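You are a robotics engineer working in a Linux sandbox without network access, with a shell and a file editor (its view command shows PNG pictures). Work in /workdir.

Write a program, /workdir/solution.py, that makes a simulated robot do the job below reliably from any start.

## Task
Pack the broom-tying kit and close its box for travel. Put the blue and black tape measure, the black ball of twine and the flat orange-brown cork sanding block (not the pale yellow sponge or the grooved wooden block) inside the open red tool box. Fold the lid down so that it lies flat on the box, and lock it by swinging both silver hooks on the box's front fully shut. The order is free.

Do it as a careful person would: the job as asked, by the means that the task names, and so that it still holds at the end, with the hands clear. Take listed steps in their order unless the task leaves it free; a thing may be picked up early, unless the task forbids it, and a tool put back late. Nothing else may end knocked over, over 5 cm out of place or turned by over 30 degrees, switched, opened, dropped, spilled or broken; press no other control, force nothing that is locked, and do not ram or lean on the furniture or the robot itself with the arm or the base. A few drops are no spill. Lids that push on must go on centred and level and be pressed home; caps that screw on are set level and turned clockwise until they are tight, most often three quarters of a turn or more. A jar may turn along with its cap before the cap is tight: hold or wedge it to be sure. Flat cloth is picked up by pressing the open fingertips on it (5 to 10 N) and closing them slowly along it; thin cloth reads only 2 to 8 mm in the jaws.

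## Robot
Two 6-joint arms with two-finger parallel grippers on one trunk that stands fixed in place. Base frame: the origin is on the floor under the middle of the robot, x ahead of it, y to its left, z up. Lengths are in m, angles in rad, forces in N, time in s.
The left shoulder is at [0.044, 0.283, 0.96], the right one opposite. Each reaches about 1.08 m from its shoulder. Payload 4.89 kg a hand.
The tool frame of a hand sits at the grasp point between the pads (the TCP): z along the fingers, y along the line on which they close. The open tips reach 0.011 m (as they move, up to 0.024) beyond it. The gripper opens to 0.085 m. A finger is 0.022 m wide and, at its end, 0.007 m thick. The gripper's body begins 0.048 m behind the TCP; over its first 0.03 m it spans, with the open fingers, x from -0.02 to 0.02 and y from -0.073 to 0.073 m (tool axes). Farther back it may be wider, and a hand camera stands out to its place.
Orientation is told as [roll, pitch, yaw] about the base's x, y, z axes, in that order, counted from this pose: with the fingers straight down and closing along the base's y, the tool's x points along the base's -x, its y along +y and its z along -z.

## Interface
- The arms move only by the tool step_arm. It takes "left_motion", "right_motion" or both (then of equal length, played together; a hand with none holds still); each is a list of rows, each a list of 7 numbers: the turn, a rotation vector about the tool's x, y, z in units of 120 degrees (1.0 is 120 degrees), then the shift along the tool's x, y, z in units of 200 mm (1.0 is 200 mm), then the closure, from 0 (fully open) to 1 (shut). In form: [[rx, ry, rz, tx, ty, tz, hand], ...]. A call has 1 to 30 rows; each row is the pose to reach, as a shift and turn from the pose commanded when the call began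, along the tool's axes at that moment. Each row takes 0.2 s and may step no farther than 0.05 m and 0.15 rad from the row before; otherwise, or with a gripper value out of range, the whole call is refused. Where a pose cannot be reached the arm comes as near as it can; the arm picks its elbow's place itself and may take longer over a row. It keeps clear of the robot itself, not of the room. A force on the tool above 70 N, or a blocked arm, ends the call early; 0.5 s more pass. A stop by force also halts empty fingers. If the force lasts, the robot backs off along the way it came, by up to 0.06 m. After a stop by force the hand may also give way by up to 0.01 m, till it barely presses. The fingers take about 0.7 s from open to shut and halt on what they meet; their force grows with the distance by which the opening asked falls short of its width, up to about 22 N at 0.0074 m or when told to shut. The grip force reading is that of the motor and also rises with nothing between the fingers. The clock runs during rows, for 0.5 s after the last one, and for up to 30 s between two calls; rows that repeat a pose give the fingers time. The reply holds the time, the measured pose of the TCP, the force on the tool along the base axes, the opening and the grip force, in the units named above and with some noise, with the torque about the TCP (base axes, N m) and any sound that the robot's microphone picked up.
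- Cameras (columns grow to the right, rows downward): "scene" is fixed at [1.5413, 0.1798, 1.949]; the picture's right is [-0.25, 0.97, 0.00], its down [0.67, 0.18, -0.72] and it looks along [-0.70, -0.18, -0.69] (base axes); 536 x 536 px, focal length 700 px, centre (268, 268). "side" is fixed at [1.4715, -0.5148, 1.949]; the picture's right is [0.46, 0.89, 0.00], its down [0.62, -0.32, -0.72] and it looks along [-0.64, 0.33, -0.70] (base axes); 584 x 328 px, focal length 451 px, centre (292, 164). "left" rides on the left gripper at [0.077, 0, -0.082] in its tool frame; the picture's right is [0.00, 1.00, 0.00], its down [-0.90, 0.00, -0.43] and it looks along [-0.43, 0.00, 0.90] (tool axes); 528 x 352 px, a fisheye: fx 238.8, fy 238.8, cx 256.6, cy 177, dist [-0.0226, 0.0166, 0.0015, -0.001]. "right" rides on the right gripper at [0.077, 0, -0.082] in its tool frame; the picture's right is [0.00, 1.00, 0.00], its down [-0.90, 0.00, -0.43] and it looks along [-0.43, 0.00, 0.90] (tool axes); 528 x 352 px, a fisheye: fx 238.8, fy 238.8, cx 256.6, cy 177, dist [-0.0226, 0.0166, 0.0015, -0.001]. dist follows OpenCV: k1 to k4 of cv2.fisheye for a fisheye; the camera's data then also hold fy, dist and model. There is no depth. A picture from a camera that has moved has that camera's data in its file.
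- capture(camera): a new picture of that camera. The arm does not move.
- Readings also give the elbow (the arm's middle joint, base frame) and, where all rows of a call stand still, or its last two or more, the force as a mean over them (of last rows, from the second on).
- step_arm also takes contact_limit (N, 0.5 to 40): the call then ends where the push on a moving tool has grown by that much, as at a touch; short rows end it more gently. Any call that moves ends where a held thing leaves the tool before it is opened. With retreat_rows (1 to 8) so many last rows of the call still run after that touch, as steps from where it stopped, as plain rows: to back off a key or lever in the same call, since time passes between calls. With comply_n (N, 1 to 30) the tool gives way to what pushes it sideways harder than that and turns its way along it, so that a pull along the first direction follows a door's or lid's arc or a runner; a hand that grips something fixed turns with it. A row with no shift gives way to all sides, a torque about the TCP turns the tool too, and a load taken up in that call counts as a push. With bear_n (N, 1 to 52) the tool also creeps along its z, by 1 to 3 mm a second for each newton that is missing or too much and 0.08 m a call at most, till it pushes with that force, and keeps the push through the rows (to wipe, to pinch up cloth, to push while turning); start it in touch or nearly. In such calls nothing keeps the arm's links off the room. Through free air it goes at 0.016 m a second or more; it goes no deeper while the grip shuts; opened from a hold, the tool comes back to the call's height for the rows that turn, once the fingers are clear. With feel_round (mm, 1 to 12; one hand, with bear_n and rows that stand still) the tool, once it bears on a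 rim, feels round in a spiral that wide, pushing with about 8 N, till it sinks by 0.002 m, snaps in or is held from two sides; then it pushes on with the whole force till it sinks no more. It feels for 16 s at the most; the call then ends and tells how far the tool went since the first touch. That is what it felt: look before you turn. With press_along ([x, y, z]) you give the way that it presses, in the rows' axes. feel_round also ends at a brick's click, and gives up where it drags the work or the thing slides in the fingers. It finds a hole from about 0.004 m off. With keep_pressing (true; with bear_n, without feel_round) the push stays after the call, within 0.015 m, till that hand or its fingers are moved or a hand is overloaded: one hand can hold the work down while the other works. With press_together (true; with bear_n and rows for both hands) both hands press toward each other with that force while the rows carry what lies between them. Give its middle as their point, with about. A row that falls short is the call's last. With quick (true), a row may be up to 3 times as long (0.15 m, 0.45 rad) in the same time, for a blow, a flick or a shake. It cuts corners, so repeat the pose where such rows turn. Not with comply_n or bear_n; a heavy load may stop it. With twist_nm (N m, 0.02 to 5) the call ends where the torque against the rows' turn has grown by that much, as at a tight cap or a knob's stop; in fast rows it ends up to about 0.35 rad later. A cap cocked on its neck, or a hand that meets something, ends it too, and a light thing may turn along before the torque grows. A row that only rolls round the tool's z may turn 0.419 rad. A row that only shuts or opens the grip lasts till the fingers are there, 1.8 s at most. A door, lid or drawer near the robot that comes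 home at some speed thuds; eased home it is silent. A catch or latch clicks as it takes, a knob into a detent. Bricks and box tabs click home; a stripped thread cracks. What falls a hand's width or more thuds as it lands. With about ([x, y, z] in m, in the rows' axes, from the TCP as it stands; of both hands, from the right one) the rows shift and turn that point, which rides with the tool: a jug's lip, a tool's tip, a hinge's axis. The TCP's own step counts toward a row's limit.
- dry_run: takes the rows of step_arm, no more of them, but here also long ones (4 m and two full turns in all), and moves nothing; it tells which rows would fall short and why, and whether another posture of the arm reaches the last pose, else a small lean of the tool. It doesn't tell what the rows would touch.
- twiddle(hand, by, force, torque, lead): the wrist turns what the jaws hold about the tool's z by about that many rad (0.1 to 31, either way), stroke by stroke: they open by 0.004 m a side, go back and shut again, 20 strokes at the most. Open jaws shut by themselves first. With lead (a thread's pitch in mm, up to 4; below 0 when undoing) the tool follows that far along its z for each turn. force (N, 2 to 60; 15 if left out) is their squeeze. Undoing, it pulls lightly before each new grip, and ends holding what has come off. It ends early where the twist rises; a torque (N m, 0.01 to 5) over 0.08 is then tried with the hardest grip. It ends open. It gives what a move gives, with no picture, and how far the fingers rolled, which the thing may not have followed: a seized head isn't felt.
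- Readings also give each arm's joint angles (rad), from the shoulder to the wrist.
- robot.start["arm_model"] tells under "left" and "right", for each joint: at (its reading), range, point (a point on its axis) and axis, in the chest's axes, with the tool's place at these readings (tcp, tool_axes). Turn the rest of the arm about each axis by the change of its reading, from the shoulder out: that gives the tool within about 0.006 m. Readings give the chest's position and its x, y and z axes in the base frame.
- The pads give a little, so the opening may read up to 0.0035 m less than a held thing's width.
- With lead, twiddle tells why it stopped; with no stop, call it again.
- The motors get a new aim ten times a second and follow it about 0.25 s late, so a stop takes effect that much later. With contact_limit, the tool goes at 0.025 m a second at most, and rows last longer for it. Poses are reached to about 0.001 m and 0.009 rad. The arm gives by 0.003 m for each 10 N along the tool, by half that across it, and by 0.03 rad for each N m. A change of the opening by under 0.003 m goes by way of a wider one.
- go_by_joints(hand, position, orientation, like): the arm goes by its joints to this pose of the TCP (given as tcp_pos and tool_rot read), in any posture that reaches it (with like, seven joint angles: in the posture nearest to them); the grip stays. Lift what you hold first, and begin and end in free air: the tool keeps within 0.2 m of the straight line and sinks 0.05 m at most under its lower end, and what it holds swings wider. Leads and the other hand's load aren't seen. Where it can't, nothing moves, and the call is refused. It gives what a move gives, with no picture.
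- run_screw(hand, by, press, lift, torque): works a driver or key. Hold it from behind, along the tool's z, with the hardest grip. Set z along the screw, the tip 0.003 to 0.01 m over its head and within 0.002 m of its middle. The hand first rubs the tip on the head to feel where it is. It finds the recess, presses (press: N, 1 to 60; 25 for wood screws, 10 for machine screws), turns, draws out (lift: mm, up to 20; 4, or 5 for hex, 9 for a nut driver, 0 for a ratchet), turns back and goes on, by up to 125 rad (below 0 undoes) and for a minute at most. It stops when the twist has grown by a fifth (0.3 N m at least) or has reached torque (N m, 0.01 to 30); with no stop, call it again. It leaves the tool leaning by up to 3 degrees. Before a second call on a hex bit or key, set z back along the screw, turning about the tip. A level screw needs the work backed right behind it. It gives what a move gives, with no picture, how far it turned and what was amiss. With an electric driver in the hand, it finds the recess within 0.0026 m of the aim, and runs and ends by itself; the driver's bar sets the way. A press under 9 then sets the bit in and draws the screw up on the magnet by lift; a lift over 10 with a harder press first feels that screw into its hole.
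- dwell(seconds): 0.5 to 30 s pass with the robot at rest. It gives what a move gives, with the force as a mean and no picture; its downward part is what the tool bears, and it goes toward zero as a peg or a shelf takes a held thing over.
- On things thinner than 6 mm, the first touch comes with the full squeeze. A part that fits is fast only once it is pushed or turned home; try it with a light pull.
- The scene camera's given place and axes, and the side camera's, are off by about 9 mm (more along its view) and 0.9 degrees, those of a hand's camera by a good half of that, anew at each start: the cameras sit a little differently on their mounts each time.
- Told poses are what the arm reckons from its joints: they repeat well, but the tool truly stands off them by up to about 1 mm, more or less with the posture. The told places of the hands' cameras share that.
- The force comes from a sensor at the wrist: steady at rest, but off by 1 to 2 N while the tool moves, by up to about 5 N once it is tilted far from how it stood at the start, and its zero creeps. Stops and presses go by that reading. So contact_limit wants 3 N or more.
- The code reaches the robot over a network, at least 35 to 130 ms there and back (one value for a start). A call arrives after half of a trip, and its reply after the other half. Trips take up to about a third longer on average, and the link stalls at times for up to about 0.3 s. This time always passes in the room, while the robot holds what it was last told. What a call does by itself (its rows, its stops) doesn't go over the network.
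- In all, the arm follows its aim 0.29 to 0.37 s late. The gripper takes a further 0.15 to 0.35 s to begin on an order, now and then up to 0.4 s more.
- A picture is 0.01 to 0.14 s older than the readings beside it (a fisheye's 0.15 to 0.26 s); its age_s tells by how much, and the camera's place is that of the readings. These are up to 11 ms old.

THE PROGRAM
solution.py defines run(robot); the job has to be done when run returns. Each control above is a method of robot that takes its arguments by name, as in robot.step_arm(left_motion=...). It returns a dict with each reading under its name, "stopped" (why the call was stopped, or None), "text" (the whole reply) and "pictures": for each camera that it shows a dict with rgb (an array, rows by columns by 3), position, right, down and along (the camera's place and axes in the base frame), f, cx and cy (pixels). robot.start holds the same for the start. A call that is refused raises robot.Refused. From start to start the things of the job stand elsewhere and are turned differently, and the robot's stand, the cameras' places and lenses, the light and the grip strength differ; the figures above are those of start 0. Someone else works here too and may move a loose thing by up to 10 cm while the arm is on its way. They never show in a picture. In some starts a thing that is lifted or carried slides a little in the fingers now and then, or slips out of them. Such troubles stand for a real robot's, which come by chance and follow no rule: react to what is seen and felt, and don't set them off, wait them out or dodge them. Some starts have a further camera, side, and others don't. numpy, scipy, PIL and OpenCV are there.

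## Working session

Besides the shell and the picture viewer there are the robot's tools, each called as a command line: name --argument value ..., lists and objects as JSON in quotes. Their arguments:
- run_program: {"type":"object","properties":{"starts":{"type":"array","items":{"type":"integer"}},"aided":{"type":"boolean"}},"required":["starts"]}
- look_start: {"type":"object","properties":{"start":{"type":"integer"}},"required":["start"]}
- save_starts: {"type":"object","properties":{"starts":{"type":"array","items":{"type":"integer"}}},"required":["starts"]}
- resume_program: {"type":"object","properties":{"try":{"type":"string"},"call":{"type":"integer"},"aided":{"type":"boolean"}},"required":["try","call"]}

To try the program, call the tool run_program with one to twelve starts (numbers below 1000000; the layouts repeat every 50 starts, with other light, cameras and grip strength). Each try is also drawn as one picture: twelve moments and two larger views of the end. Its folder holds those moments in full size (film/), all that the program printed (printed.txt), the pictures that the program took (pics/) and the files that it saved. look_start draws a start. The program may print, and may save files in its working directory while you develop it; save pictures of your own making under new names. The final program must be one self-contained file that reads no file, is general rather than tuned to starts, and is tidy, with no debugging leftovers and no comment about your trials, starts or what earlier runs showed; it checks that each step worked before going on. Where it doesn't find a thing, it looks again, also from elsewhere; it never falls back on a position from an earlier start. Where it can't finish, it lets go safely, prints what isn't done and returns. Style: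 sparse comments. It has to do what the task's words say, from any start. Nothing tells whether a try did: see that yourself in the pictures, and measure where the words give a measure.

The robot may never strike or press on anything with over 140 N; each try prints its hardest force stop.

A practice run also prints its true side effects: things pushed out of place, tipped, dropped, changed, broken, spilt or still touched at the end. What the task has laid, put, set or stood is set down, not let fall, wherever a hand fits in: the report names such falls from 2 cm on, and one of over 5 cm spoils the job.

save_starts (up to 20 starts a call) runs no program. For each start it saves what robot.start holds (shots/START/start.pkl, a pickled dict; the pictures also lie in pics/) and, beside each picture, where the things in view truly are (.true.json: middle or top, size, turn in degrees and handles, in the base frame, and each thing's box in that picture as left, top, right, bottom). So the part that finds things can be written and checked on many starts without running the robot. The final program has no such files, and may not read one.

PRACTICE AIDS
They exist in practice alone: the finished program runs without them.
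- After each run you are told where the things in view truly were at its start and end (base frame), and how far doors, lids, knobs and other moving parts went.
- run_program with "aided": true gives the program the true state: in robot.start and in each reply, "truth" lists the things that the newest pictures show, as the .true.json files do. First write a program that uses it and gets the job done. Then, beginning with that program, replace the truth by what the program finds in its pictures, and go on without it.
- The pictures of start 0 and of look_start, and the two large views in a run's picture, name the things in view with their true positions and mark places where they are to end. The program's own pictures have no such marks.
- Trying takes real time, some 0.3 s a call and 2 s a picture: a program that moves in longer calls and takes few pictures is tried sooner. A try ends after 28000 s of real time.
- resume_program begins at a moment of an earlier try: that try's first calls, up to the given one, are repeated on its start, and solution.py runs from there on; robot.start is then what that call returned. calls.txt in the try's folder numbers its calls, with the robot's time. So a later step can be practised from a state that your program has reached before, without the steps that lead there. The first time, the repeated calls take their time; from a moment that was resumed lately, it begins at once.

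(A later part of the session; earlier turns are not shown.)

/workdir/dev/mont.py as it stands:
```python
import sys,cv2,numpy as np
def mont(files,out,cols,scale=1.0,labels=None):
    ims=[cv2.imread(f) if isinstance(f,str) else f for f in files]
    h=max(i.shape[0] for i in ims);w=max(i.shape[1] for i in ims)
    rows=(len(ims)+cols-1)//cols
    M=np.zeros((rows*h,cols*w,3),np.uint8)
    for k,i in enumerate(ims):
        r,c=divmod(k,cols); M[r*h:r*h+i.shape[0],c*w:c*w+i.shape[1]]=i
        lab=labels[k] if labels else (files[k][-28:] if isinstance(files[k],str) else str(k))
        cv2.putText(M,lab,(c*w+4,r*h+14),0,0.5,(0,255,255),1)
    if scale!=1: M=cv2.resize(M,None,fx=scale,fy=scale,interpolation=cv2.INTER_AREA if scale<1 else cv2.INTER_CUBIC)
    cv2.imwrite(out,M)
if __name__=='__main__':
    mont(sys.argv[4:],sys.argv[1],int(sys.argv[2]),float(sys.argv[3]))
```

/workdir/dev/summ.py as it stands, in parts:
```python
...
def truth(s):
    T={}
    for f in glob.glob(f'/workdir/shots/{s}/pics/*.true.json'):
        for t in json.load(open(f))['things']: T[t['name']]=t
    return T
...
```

View /workdir/view/a.png

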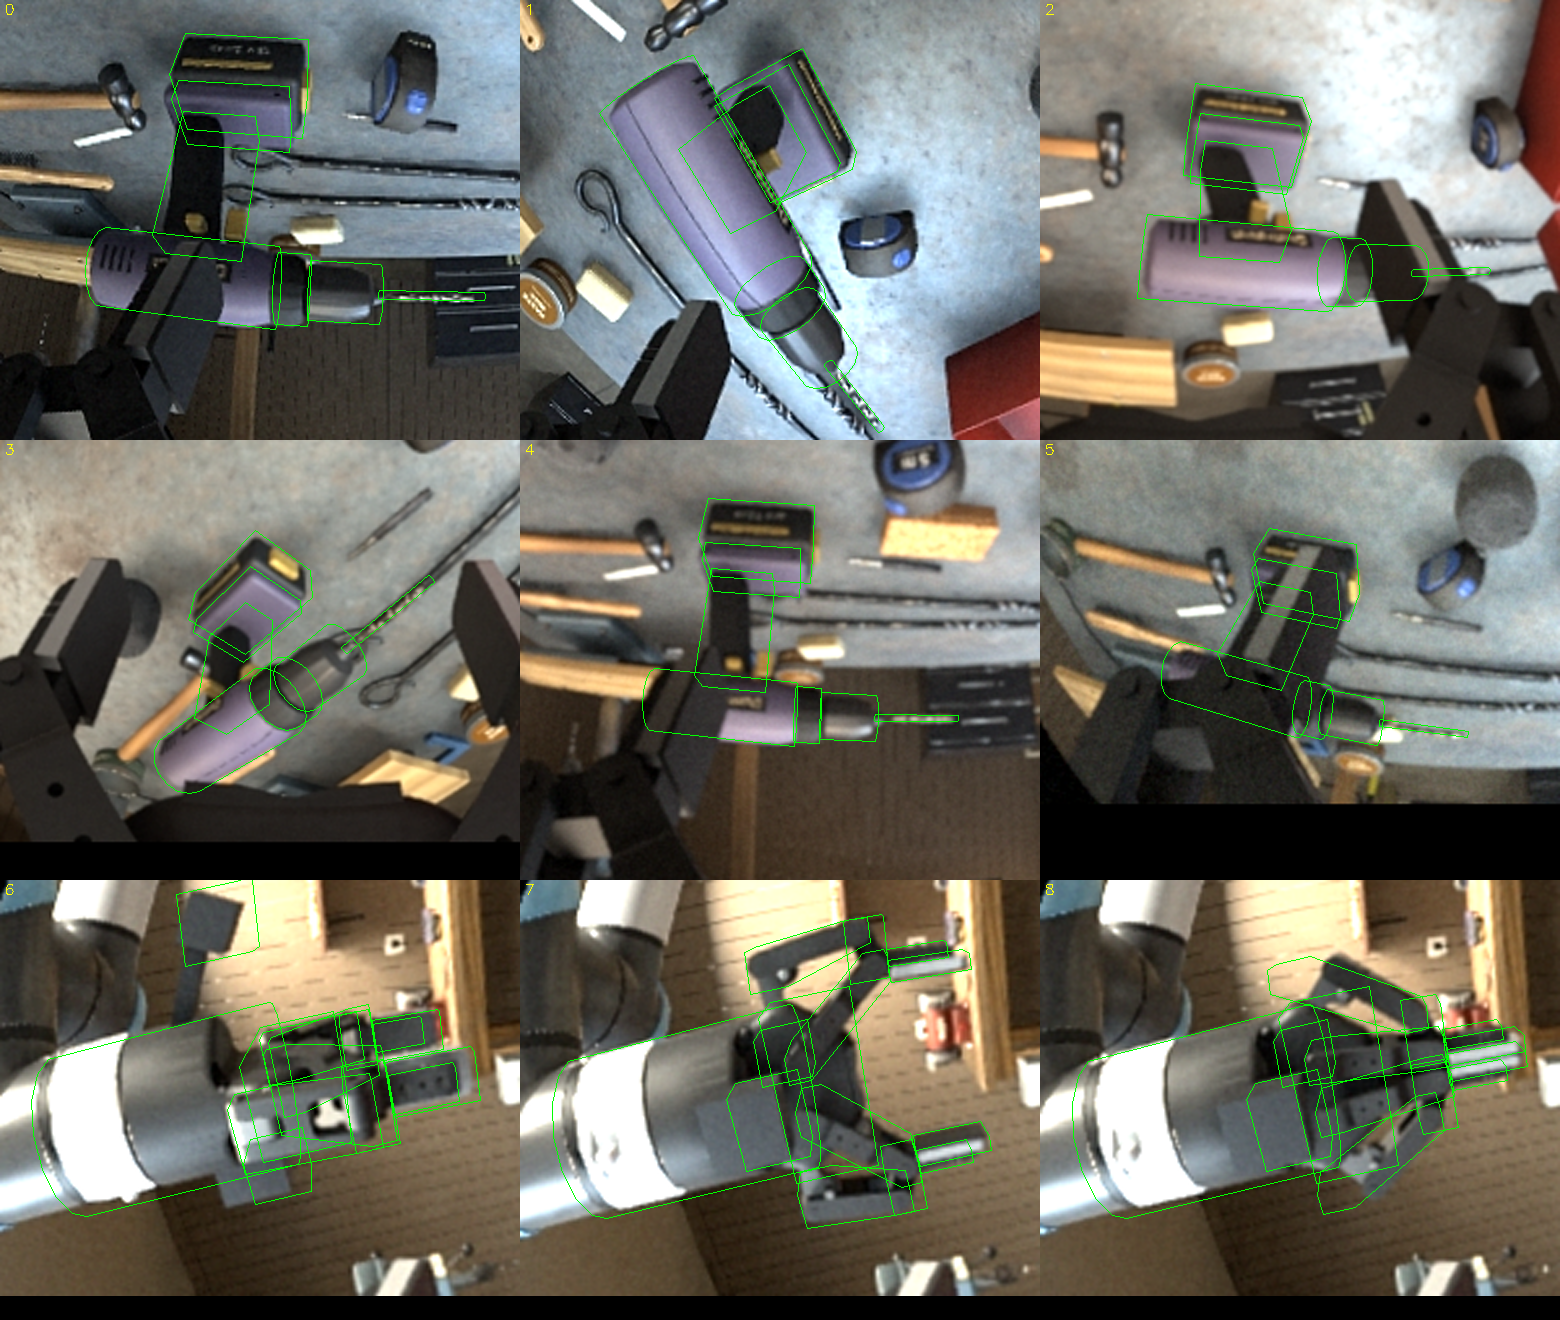

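```bash
cd /workdir; ls; ls src dev; wc -l src/*; cat src/00_head.py src/10_geometry.py src/20_camera.py
```

```text
dev
pics
runs
shots
solution.py
src
start0
view
dev:
base.py
cal004.pkl
e1.py
kin.py
lay.py
lib.py
mk.sh
mont.py
summ.py
t_cal.py

src:
00_head.py
10_geometry.py
20_camera.py
25_calib.py
50_arm.py
   16 src/00_head.py
   52 src/10_geometry.py
   78 src/20_camera.py
   81 src/25_calib.py
   93 src/50_arm.py
  320 total
import itertools

import cv2
import numpy as np
from scipy.optimize import least_squares, minimize
from scipy.spatial.transform import Rotation

MAX_OPENING = 0.085
CAMERA_PLACE = np.array([0.077, 0.0, -0.082])
CAMERA_AXES = np.array([[0, 1, 0], [-0.903, 0, -0.43], [-0.43, 0, 0.903]]).T
FISHEYE_FIELD = 1.04
DBG=[]
def TRACE(hand, options):
    r = hand.reply
    extra = [l for l in r['text'].split('\n') if not l.startswith(('left_', 'right_', 'chest', 'clock')) and 'joints allow' not in l]
    print('   ', r['clock'], hand.name[0], r[hand.name + '_tcp_pos'], r[hand.name + '_tool_rot'], 'F', r[hand.name + '_ft_force'], 'w', r[hand.name + '_grip_width'], r[hand.name + '_grasp_force'], options or '', r['stopped'] or '', ' | '.join(extra))
# ---------------------------------------------------------------- geometry

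TOOL_DOWN = np.diag([-1.0, 1.0, -1.0])
X, Y, Z = np.eye(3)


def vec(*values):
    return np.array(values, float)


def spin(axis, angle):
    x, y, z = axis
    k = np.array([[0, -z, y], [z, 0, -x], [-y, x, 0]])
    return np.eye(3) + np.sin(angle) * k + (1 - np.cos(angle)) * k @ k


def tool_axes(roll=0.0, pitch=0.0, yaw=0.0):
    return spin(Z, yaw) @ spin(Y, pitch) @ spin(X, roll) @ TOOL_DOWN


def turn_between(a, b):
    return Rotation.from_matrix(a.T @ b).as_rotvec()


def wrap(angle, period=2 * np.pi):
    return (angle + period / 2) % period - period / 2


def corners(low, high):
    return np.array(list(itertools.product(*zip(low, high))), float)


def finger_shift(opening):
    """How far the pads stand forward of where they stand when fully open."""
    side = 0.037 - (MAX_OPENING - opening) / 2
    return np.sqrt(0.0575 ** 2 - side ** 2) - 0.044


def gripper_parts(opening):
    """Convex pieces of the gripper, as corner points in the tool frame."""
    h, s = opening / 2, finger_shift(opening)
    parts = [corners((-0.022, -0.04, -0.09), (0.022, 0.04, -0.048))]
    for side in (1, -1):
        pad = corners((-0.011, h, s - 0.027), (0.011, h + 0.008, s + 0.011))
        back = corners((-0.0075, h + 0.007, s - 0.027), (0.0075, h + 0.014, s + 0.001))
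        knuckle = corners((-0.0135, h + 0.003, s - 0.046), (0.0135, h + 0.031, s - 0.028))
        inner = np.vstack([corners((-0.0195, h + 0.002, s - 0.039), (0.0195, h + 0.013, s - 0.028)),
                           corners((-0.0195, 0.007, -0.082), (0.0195, 0.019, -0.071))])
        outer = np.vstack([corners((-0.0135, h + 0.02, s - 0.046), (0.0135, h + 0.031, s - 0.035)),
                           corners((-0.0135, 0.05, -0.093), (0.0135, 0.061 + 0.19 * h, -0.075))])
        parts += [p * (1, side, 1) for p in (pad, back, knuckle, inner, outer)]
    return parts
# ---------------------------------------------------------------- cameras

class View:
    """A hand camera's picture. `mount` (shift, turn) corrects the camera's told place."""

    def __init__(self, picture, opening, mount):
        self.rgb = np.asarray(picture['rgb']).astype(np.float32)
        self.told_place = np.array(picture['position'], float)
        axes = np.array([picture[k] for k in ('right', 'down', 'along')], float).T
        self.told_axes = Rotation.from_matrix(axes).as_matrix()
        self.focal = vec(picture['f'], picture.get('fy', picture['f']))
        self.centre = vec(picture['cx'], picture['cy']) - 0.5
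        self.dist = np.array(picture['dist'], float)
        self.mount = mount
        self.free = self._unobstructed(opening)

    def frame(self, mount=None):
        m = self.mount if mount is None else mount
        return (self.told_place + self.told_axes @ m[:3],
                self.told_axes @ Rotation.from_rotvec(m[3:]).as_matrix())

    def _bend(self, angle):
        a2, k = angle * angle, self.dist
        return 1 + a2 * (k[0] + a2 * (k[1] + a2 * (k[2] + a2 * k[3])))

    def _pixels(self, local):
        r = np.maximum(np.hypot(local[..., 0], local[..., 1]), 1e-9)
        angle = np.minimum(np.arctan2(r, local[..., 2]), 1.6)
        return local[..., :2] * (angle * self._bend(angle) / r)[..., None] * self.focal + self.centre

    def project(self, points):
        place, axes = self.frame()
        return self._pixels((points - place) @ axes)

    def rays(self, pixels):
        xy = (np.asarray(pixels, float) - self.centre) / self.focal
        r = np.maximum(np.hypot(xy[..., 0], xy[..., 1]), 1e-9)
        angle = r
        for _ in range(5):
            angle = r / self._bend(angle)
        return np.concatenate([xy * (np.sin(angle) / r)[..., None], np.cos(angle)[..., None]], -1)

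    def on_plane(self, pixels, height, mount=None):
        place, axes = self.frame(mount)
        rays = self.rays(pixels) @ axes.T
        return place + rays * ((height - place[2]) / np.minimum(rays[..., 2:], -1e-3))

    def _unobstructed(self, opening):
        grey = self.rgb.max(2)
        rows, cols = np.indices(grey.shape)
        radius = np.hypot(cols - self.centre[0], rows - self.centre[1])
        free = (radius < self.focal[0] * FISHEYE_FIELD).astype(np.uint8)
        hand = np.zeros_like(free)
        for part in gripper_parts(opening):
            pixels = self._pixels((part - CAMERA_PLACE) @ CAMERA_AXES)
            cv2.fillConvexPoly(hand, cv2.convexHull(np.round(pixels).astype(np.int32)), 1)
        free[grow(hand, 12) > 0] = 0
        return free

    def sample(self, image, points):
        """Values of an image at 3-D points (rows by columns by 3), and which of them are in sight."""
        pixels = self.project(points).astype(np.float32)
        return (cv2.remap(image, pixels, None, cv2.INTER_LINEAR),
                cv2.remap(self.free, pixels, None, cv2.INTER_NEAREST) > 0)


def grow(mask, radius):
    disc = cv2.getStructuringElement(cv2.MORPH_ELLIPSE, (2 * radius + 1,) * 2)
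    return cv2.dilate(mask.astype(np.uint8), disc)


def blur(image, sigma):
    return cv2.GaussianBlur(image.astype(np.float32), (0, 0), sigma)


def plane_grid(low, high, height, step):
    xs, ys = np.meshgrid(np.arange(low[0], high[0], step), np.arange(low[1], high[1], step), indexing='ij')
    return np.dstack([xs, ys, np.full_like(xs, height)])
```

```bash
cd /workdir; cat src/25_calib.py src/50_arm.py dev/lib.py dev/mk.sh dev/e1.py
```

```text
# ---------------------------------------------------------------- calibration on the bench's texture

def bench_texture(view, grid):
    """The picture's fine grain as seen from above, and where it shows a dull surface from near enough."""
    rgb = blur(view.rgb, 0.6) + 4
    dull = (rgb.max(2) / rgb.min(2) < 1.7) & (rgb.mean(2) > 30)
    both, seen = view.sample(np.dstack([np.log(rgb.mean(2)), dull]).astype(np.float32), grid)
    offset = view.frame()[0] - grid
    seen &= (both[..., 1] > 0.5) & (np.hypot(offset[..., 0], offset[..., 1]) < 1.3 * offset[..., 2])
    grain = blur(both[..., 0], 0.8) - blur(both[..., 0], 4)
    return np.clip(grain, -0.06, 0.06) * seen, seen


def bench_height(a, b, region):
    """The height at which two pictures agree best."""
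    def agreement(height):
        grid = plane_grid(*region, height, 0.005)
        (ga, sa), (gb, sb) = bench_texture(a, grid), bench_texture(b, grid)
        both = sa & sb
        return (ga * gb).sum() / (np.sqrt((ga[both] ** 2).sum() * (gb[both] ** 2).sum()) + 0.5)
    heights = np.arange(0.65, 1.0, 0.005)
    return heights[np.argmax([agreement(h) for h in heights])]


def bench_matches(views, region, height, reach):
    """For each pair of pictures, the pixels that show the same patches of the bench."""
    step, half = 0.002, 12
    grid = plane_grid(*region, height, step)
    maps = [bench_texture(v, grid) for v in views]
    clear = [cv2.blur(seen.astype(np.float32), (2 * half + 1,) * 2) > 0.97 for _, seen in maps]
    edge, found = half + reach, []
    for a, b in itertools.combinations(range(len(views)), 2):
        points, shifts = [], []
        for i in range(edge, grid.shape[0] - edge, 16):
            for j in range(edge, grid.shape[1] - edge, 16):
                if not (clear[a][i, j] and clear[b][i, j]):
                    continue
                score = cv2.matchTemplate(maps[b][0][i - edge:i + edge + 1, j - edge:j + edge + 1],
                                          maps[a][0][i - half:i + half + 1, j - half:j + half + 1],
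                                          cv2.TM_CCOEFF_NORMED)
                r, c = np.unravel_index(score.argmax(), score.shape)
                if score[r, c] < 0.5 or min(r, c) == 0 or max(r, c) == 2 * reach:
                    continue
                fine = [peak_offset(score[r - 1:r + 2, c]), peak_offset(score[r, c - 1:c + 2])]
                points.append(grid[i, j])
                shifts.append(step * vec(r + fine[0] - reach, c + fine[1] - reach, 0))
        if len(points) >= 4:
            points = np.array(points)
            found.append((views[a], views[a].project(points), views[b], views[b].project(points + shifts)))
    return found


def peak_offset(three):
    return 0.5 * (three[0] - three[2]) / min(three[0] - 2 * three[1] + three[2], -1e-9)


def calibrate(views, mounts, region, height):
    """Corrects the cameras' mounts in place. Returns the bench's height and how many patches agree."""
    prior = np.tile([0.005] * 3 + [0.01] * 3, len(mounts))

    def mount_of(view, x):
        k = next(i for i, m in enumerate(mounts) if m is view.mount)
        return x[6 * k:6 * k + 6]

    def gaps(x, matches):
        return np.concatenate([a.on_plane(pa, x[-1], mount_of(a, x)) - b.on_plane(pb, x[-1], mount_of(b, x))
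                               for a, pa, b, pb in matches])[:, :2]

    agreeing = 0
    for reach, scale in ((12, 0.002), (4, 0.0006)):
        matches = bench_matches(views, region, height, reach)
        if not matches:
            return height, 0
        x = least_squares(lambda x: np.r_[gaps(x, matches).ravel() / scale, x[:-1] / prior],
                          np.r_[np.concatenate(mounts), height], loss='cauchy', x_scale=0.005).x
        for k, mount in enumerate(mounts):
            mount[:] = x[6 * k:6 * k + 6]
        height = x[-1]
        agreeing = int((np.linalg.norm(gaps(x, matches), axis=1) < 0.0012).sum())
        DBG.append((len(gaps(x, matches)), np.median(np.linalg.norm(gaps(x, matches), axis=1))))
    return height, agreeing
# ---------------------------------------------------------------- arms

class Chain:
    """Kinematics of one arm, from the robot's own arm model."""
    JOINTS = [0, 1, 3, 4, 5, 6]

    def __init__(self, model, chest):
        self.at, self.limits, self.points, self.axes = (
            np.array(model[key], float)[self.JOINTS] for key in ('at', 'range', 'point', 'axis'))
        self.points += chest
        self.axes /= np.linalg.norm(self.axes, axis=1, keepdims=True)
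        self.tcp = np.array(model['tcp']) + chest
        self.tool = Rotation.from_matrix(np.array(model['tool_axes']).T).as_matrix()

    def forward(self, q):
        turn, shift, points, axes = np.eye(3), np.zeros(3), [], []
        for point, axis, angle in zip(self.points, self.axes, q - self.at):
            points.append(turn @ point + shift)
            axes.append(turn @ axis)
            turn = turn @ spin(axis, angle)
            shift = points[-1] - turn @ point
        return turn @ self.tcp + shift, turn @ self.tool, np.array(points), np.array(axes)

    def inverse(self, pose, q):
        """Joint angles near q that reach the pose with some play at every joint, or None."""
        low, high = self.limits[:, 0] + [.1, .1, .2, .1, .1, .1], self.limits[:, 1] - 0.1
        for _ in range(25):
            place, tool, points, axes = self.forward(q)
            error = np.r_[pose[0] - place, 0.3 * tool @ turn_between(tool, pose[1])]
            if np.abs(error).max() < 5e-4:
                return q
            jacobian = np.vstack([np.cross(axes, place - points).T, 0.3 * axes.T])
            change = jacobian.T @ np.linalg.solve(jacobian @ jacobian.T + 1e-4 * np.eye(6), error)
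            q = np.clip(q + change / max(1, np.abs(change).max() / 0.5), low, high)
        return None


def interpolate(start, way, step, turn):
    poses = []
    for (p0, r0), (p1, r1) in zip([start] + way, way):
        swing = turn_between(r0, r1)
        n = max(1, int(np.ceil(max(np.linalg.norm(p1 - p0) / step, np.linalg.norm(swing) / turn))))
        poses += [(p0 + (p1 - p0) * k / n, r0 @ Rotation.from_rotvec(swing * k / n).as_matrix())
                  for k in range(1, n + 1)]
    return poses


class Hand:
    def __init__(self, robot, name):
        self.robot, self.name, self.reply = robot, name, robot.start
        self.chain = Chain(robot.start['arm_model'][name], np.array(robot.start['chest position']))
        self.mount = np.zeros(6)
        self.closure = float(np.clip(1 - self.opening / MAX_OPENING, 0, 1))

    def reading(self, key):
        return np.array(self.reply[f'{self.name}_{key}'], float)

    @property
    def pose(self):
        return self.reading('tcp_pos'), tool_axes(*self.reading('tool_rot'))

    @property
    def joints(self):
        return self.reading('joint angles')[Chain.JOINTS]

    @property
    def opening(self):
        return float(self.reading('grip_width'))

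    def play(self, poses, **options):
        """Runs through the poses, one a row. False if the arm was stopped or fell short."""
        place, axes = self.pose
        for i in range(0, len(poses), 30):
            part = poses[i:i + 30]
            rows = [np.r_[turn_between(axes, r) / np.radians(120), (p - place) @ axes / 0.2, self.closure].tolist()
                    for p, r in part]
            self.reply = self.robot.step_arm(**{self.name + '_motion': rows}, **options)
            TRACE(self, options)
            if self.reply['stopped'] or 'out of reach' in self.reply['text']:
                return False
            place, axes = part[-1]
        return True

    def move(self, way, step=0.035, turn=0.12, **options):
        poses = interpolate(self.pose, list(way), step, turn)
        return self.play(poses + poses[-1:], **options)

    def set_opening(self, width, rows=3):
        self.closure = float(np.clip(1 - width / MAX_OPENING, 0, 1))
        self.play([self.pose] * rows)

    def look(self):
        return View(self.robot.capture(camera=self.name)['pictures'][self.name], self.opening, self.mount)
import glob,json,os,sys,pickle,time
import numpy as np,cv2
sys.path.insert(0,'/workdir/dev')
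from mont import mont
from summ import truth
for _f in sorted(glob.glob('/workdir/src/[0-8]*.py')): exec(compile(open(_f).read(),_f,'exec'))
def load(f,mount=None,opening=0.085):
    d=json.load(open(f.replace('.png','.json'))); d['rgb']=cv2.imread(f)[...,::-1].copy()
    v=View(d,opening,np.zeros(6) if mount is None else mount); v.file=f; return v
def loadrun(run):
    M={h:np.zeros(6) for h in('left','right')}
    return {h:[load(f,M[h]) for f in sorted(glob.glob(f'/workdir/runs/{run}/pics/*_{h}.png'))] for h in M},M
def bgr(v): return np.clip(v.rgb[...,::-1],0,255).astype(np.uint8).copy()
def wire(im,v,pts,col=(0,255,0),k=1,off=(0,0)):
    # pts: 8 corners from corners()
    for a in range(8):
        for b in (1,2,4):
            if a&b: continue
            line(im,v,pts[a],pts[a|b],col,k,off)
def line(im,v,a,b,col=(0,255,0),k=1,off=(0,0)):
    p=(v.project(np.linspace(a,b,12))-off+0.5)*k-0.5
    cv2.polylines(im,[np.round(p*8).astype(np.int32)],False,col,1,cv2.LINE_AA,3)
def crop(v,c,w,h,k,gain=1):
    p=np.round(v.project(np.array(c,float))).astype(int)-(w//2,h//2)
    im=cv2.warpAffine(np.clip(bgr(v)*float(gain),0,255).astype(np.uint8),np.array([[1,0,-p[0]],[0,1,-p[1]]],float),(w,h))
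    return cv2.resize(im,None,fx=k,fy=k,interpolation=cv2.INTER_CUBIC),p
DRILL={0:(0.814,-0.38),1:(0.814,-0.38),5:(0.814,-0.43),14:(0.814,-0.33),19:(0.714,-0.38),22:(0.714,-0.38),26:(0.714,-0.38),29:(0.714,-0.329),32:(0.714,-0.38),38:(0.764,-0.43)}
def calrun(s):
    h,M=pickle.load(open('/workdir/dev/cal004.pkl','rb'))[s]
    V,_=loadrun(f'004_start{s}')
    for k in V:
        for v in V[k]: v.mount=M[k]
    return h,V
#!/bin/bash
cd /workdir; for f in src/[0-8]*.py $1; do cat $f; echo; echo; done > solution.py
def run(robot):
    L, R = Hand(robot, 'left'), Hand(robot, 'right')
    def T(h):
        return {t['name']: t for t in h.reply['truth']}
    def state(h):
        t = T(h); print('  lid', [t[k]['now'] for k in ('tool box lid', 'left tool box latch', 'right tool box latch') if k in t], t['tool box']['centre'], t['tool box']['yaw'])
    R.move([(vec(0.45, -0.25, 1.15), tool_axes(0, -0.3, 0.8))])
    piv = np.array(T(L)['tool box lid']['pivot'])
    def lidpose(deg, side, e=0.019, gap=0.0):
        th = np.radians(deg); a = np.radians(np.interp(deg, [5, 50, 62, 105], [55, 40, 38, 27]))
        Rm = spin(Y, -a) @ tool_axes(0, 0, np.pi / 2)
        far = vec(np.cos(a), 0, np.sin(a))
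        return piv + spin(Y, th) @ vec(-0.202, 0, 0.045 * (side > 0)) + (e - 0.011) * Rm[:, 2] - side * (0.0425 - gap) * far, Rm
    L.move([lidpose(105, 1, -0.03, 0.01)])
    L.move([lidpose(105, 1, 0.019, 0.01)], step=0.01, contact_limit=5); state(L)
    L.move([lidpose(x, 1) for x in np.arange(105, 61, -3)]); state(L)
    L.move([lidpose(x, -1) for x in np.arange(48, 7, -3)]); state(L)
    L.move([lidpose(5, -1, 0.012), lidpose(3.6, -1, 0.007)], step=0.003); state(L); L.look()
    L.move([lidpose(0.5, -1, 0.0), lidpose(-1, -1, -0.004)], step=0.001); state(L); L.look()
    L.move([lidpose(0, -1, -0.05)]); state(L)
    L.move([(vec(0.5, 0.3, 1.15), tool_axes(0, -0.5, -0.3))]); L.look()
    for H, name in ((R, 'right'), (L, 'left')):
        pv = np.array(T(L)[name + ' tool box latch']['pivot'])
        def hookpose(deg, back=0.0, beta=np.radians(45)):
            S = spin(X, np.radians(deg)); Rm = S @ tool_axes(0, beta - np.pi / 2, 0)
            return pv + S @ vec(-0.010, -0.0115 - 0.0075, 0.05) - (0.024 + back) * Rm[:, 2], Rm
        H.set_opening(0)
        H.move([hookpose(69, 0.05)]); H.look()
        H.move([hookpose(69)], step=0.01, contact_limit=5); state(H); H.look()
        for a, b in ((69, 50), (50, 30), (30, 12)):
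            H.move([hookpose(x) for x in np.linspace(a, b, 6)[1:]]); state(H)
        H.look()
        H.move([hookpose(x) for x in np.arange(11, -9, -1)], contact_limit=6); state(H); H.look()
        H.move([hookpose(8), hookpose(8, 0.06)]); state(H); H.look()
        H.move([(vec(0.45, 0.3 if H is L else -0.25, 1.15), tool_axes(0, -0.5, -0.3 if H is L else 0.7))]); H.look()
```

```bash
cd /workdir; ls runs; ls runs/004_start0 runs/004_start0/pics; cat dev/summ.py dev/mont.py; python3 dev/mont.py view/a.png 3 1 runs/004_start32/pics/*_left.png runs/004_start32/pics/*_right.png; python3 -c "
import sys; sys.path.insert(0,'dev')
from summ import truth
t=truth(32)
for k,v in t.items(): print(k,v)
"
```

```text
003_start0
004_start0
004_start1
004_start14
004_start19
004_start22
004_start26
004_start29
004_start32
004_start38
004_start5
005_start0
006_start0
007_start0
runs/004_start0:
calls.txt
film
film.png
pics
printed.txt
solution.py

runs/004_start0/pics:
000_left.json
000_left.png
000_right.json
000_right.png
000_scene.json
000_scene.png
000_side.json
000_side.png
002_left.json
002_left.png
004_left.json
004_left.png
007_left.json
007_left.png
009_left.json
009_left.png
012_left.json
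012_left.png
014_right.json
014_right.png
017_right.json
017_right.png
019_right.json
019_right.png
022_right.json
022_right.png
024_right.json
024_right.png
import json,glob,pickle,os,sys
import numpy as np
def truth(s):
    T={}
    for f in glob.glob(f'/workdir/shots/{s}/pics/*.true.json'):
        for t in json.load(open(f))['things']: T[t['name']]=t
    return T
if __name__=='__main__':
  for s in sorted(int(x) for x in os.listdir('shots')):
    T=truth(s); st=pickle.load(open(f'shots/{s}/start.pkl','rb'))
    print('---',s,list(st['pictures']),st['left_tcp_pos'],st['right_tcp_pos'],st['chest position'])
    for n in sorted(T):
        t=T[n]
        print('   ',n,{k:v for k,v in t.items() if k not in('name','box','moves')})
import sys,cv2,numpy as np
def mont(files,out,cols,scale=1.0,labels=None):
    ims=[cv2.imread(f) if isinstance(f,str) else f for f in files]
    h=max(i.shape[0] for i in ims);w=max(i.shape[1] for i in ims)
    rows=(len(ims)+cols-1)//cols
    M=np.zeros((rows*h,cols*w,3),np.uint8)
    for k,i in enumerate(ims):
        r,c=divmod(k,cols); M[r*h:r*h+i.shape[0],c*w:c*w+i.shape[1]]=i
        lab=labels[k] if labels else (files[k][-28:] if isinstance(files[k],str) else str(k))
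        cv2.putText(M,lab,(c*w+4,r*h+14),0,0.5,(0,255,255),1)
    if scale!=1: M=cv2.resize(M,None,fx=scale,fy=scale,interpolation=cv2.INTER_AREA if scale<1 else cv2.INTER_CUBIC)
    cv2.imwrite(out,M)
if __name__=='__main__':
    mont(sys.argv[4:],sys.argv[1],int(sys.argv[2]),float(sys.argv[3]))
tape measure {'name': 'tape measure', 'centre': [0.716, -0.09, 0.893], 'size': [0.072, 0.032, 0.067], 'yaw': 12.0, 'tilt': 1, 'foot_top_z': [0.86, 0.927]}
tool box {'name': 'tool box', 'centre': [0.652, 0.15, 0.922], 'size': [0.4, 0.209, 0.124], 'yaw': -90.0, 'tilt': 0, 'foot_top_z': [0.86, 0.984], 'box': [158, 184, 332, 270]}
ball of twine {'name': 'ball of twine', 'centre': [0.435, -0.393, 0.895], 'size': [0.073, 0.073, 0.07], 'yaw': -60.0, 'tilt': 0, 'foot_top_z': [0.86, 0.93], 'box': [52, 140, 80, 170]}
sanding block {'name': 'sanding block', 'centre': [0.532, -0.169, 0.875], 'size': [0.11, 0.062, 0.03], 'yaw': 91.0, 'tilt': 0, 'foot_top_z': [0.86, 0.89], 'box': [113, 168, 153, 194]}
tool box lid {'name': 'tool box lid', 'centre': [0.814, 0.15, 1.07], 'handles': [[0.855, 0.15, 1.058]], 'moves': 'turns', 'axis': [0.0, 1.0, 0.0], 'pivot': [0.752, 0.15, 0.98], 'now': 105.0, 'shut_open': [0.0, 105.0], 'box': [165, 268, 334, 343]}
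left tool box latch {'name': 'left tool box latch', 'centre': [0.542, 0.242, 0.955], 'handles': [[0.532, 0.219, 0.963]], 'moves': 'turns', 'axis': [1.0, 0.0, 0.0], 'pivot': [0.544, 0.27, 0.945], 'now': 60.0, 'shut_open': [0.0, 60.0], 'box': [268, 195, 302, 211]}
right tool box latch {'name': 'right tool box latch', 'centre': [0.542, 0.002, 0.955], 'handles': [[0.532, -0.021, 0.963]], 'moves': 'turns', 'axis': [1.0, 0.0, 0.0], 'pivot': [0.544, 0.03, 0.945], 'now': 60.0, 'shut_open': [0.0, 60.0], 'box': [164, 194, 199, 211]}
drill chuck {'name': 'drill chuck', 'centre': [0.727, -0.281, 1.058], 'moves': 'turns', 'axis': [0.14, 0.99, 0.0], 'pivot': [0.724, -0.304, 1.058], 'now': 0.0, 'shut_open': [0.0, 360.0], 'box': [84, 262, 123, 283]}
drill direction switch {'name': 'drill direction switch', 'centre': [0.709, -0.379, 1.024], 'moves': 'slides', 'axis': [-0.99, 0.14, 0.0], 'now': 0.005, 'shut_open': [-0.005, 0.005], 'box': [70, 247, 76, 254]}
drill trigger {'name': 'drill trigger', 'centre': [0.717, -0.357, 1.015], 'moves': 'slides', 'axis': [-0.14, -0.99, 0.0], 'now': -0.0, 'shut_open': [0.0, 0.008], 'box': [77, 250, 87, 259]}
cordless drill {'name': 'cordless drill', 'centre': [0.714, -0.38, 0.998], 'size': [0.151, 0.064, 0.179], 'yaw': 82.0, 'tilt': 180, 'foot_top_z': [0.908, 1.087], 'box': [44, 219, 112, 283]}
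```

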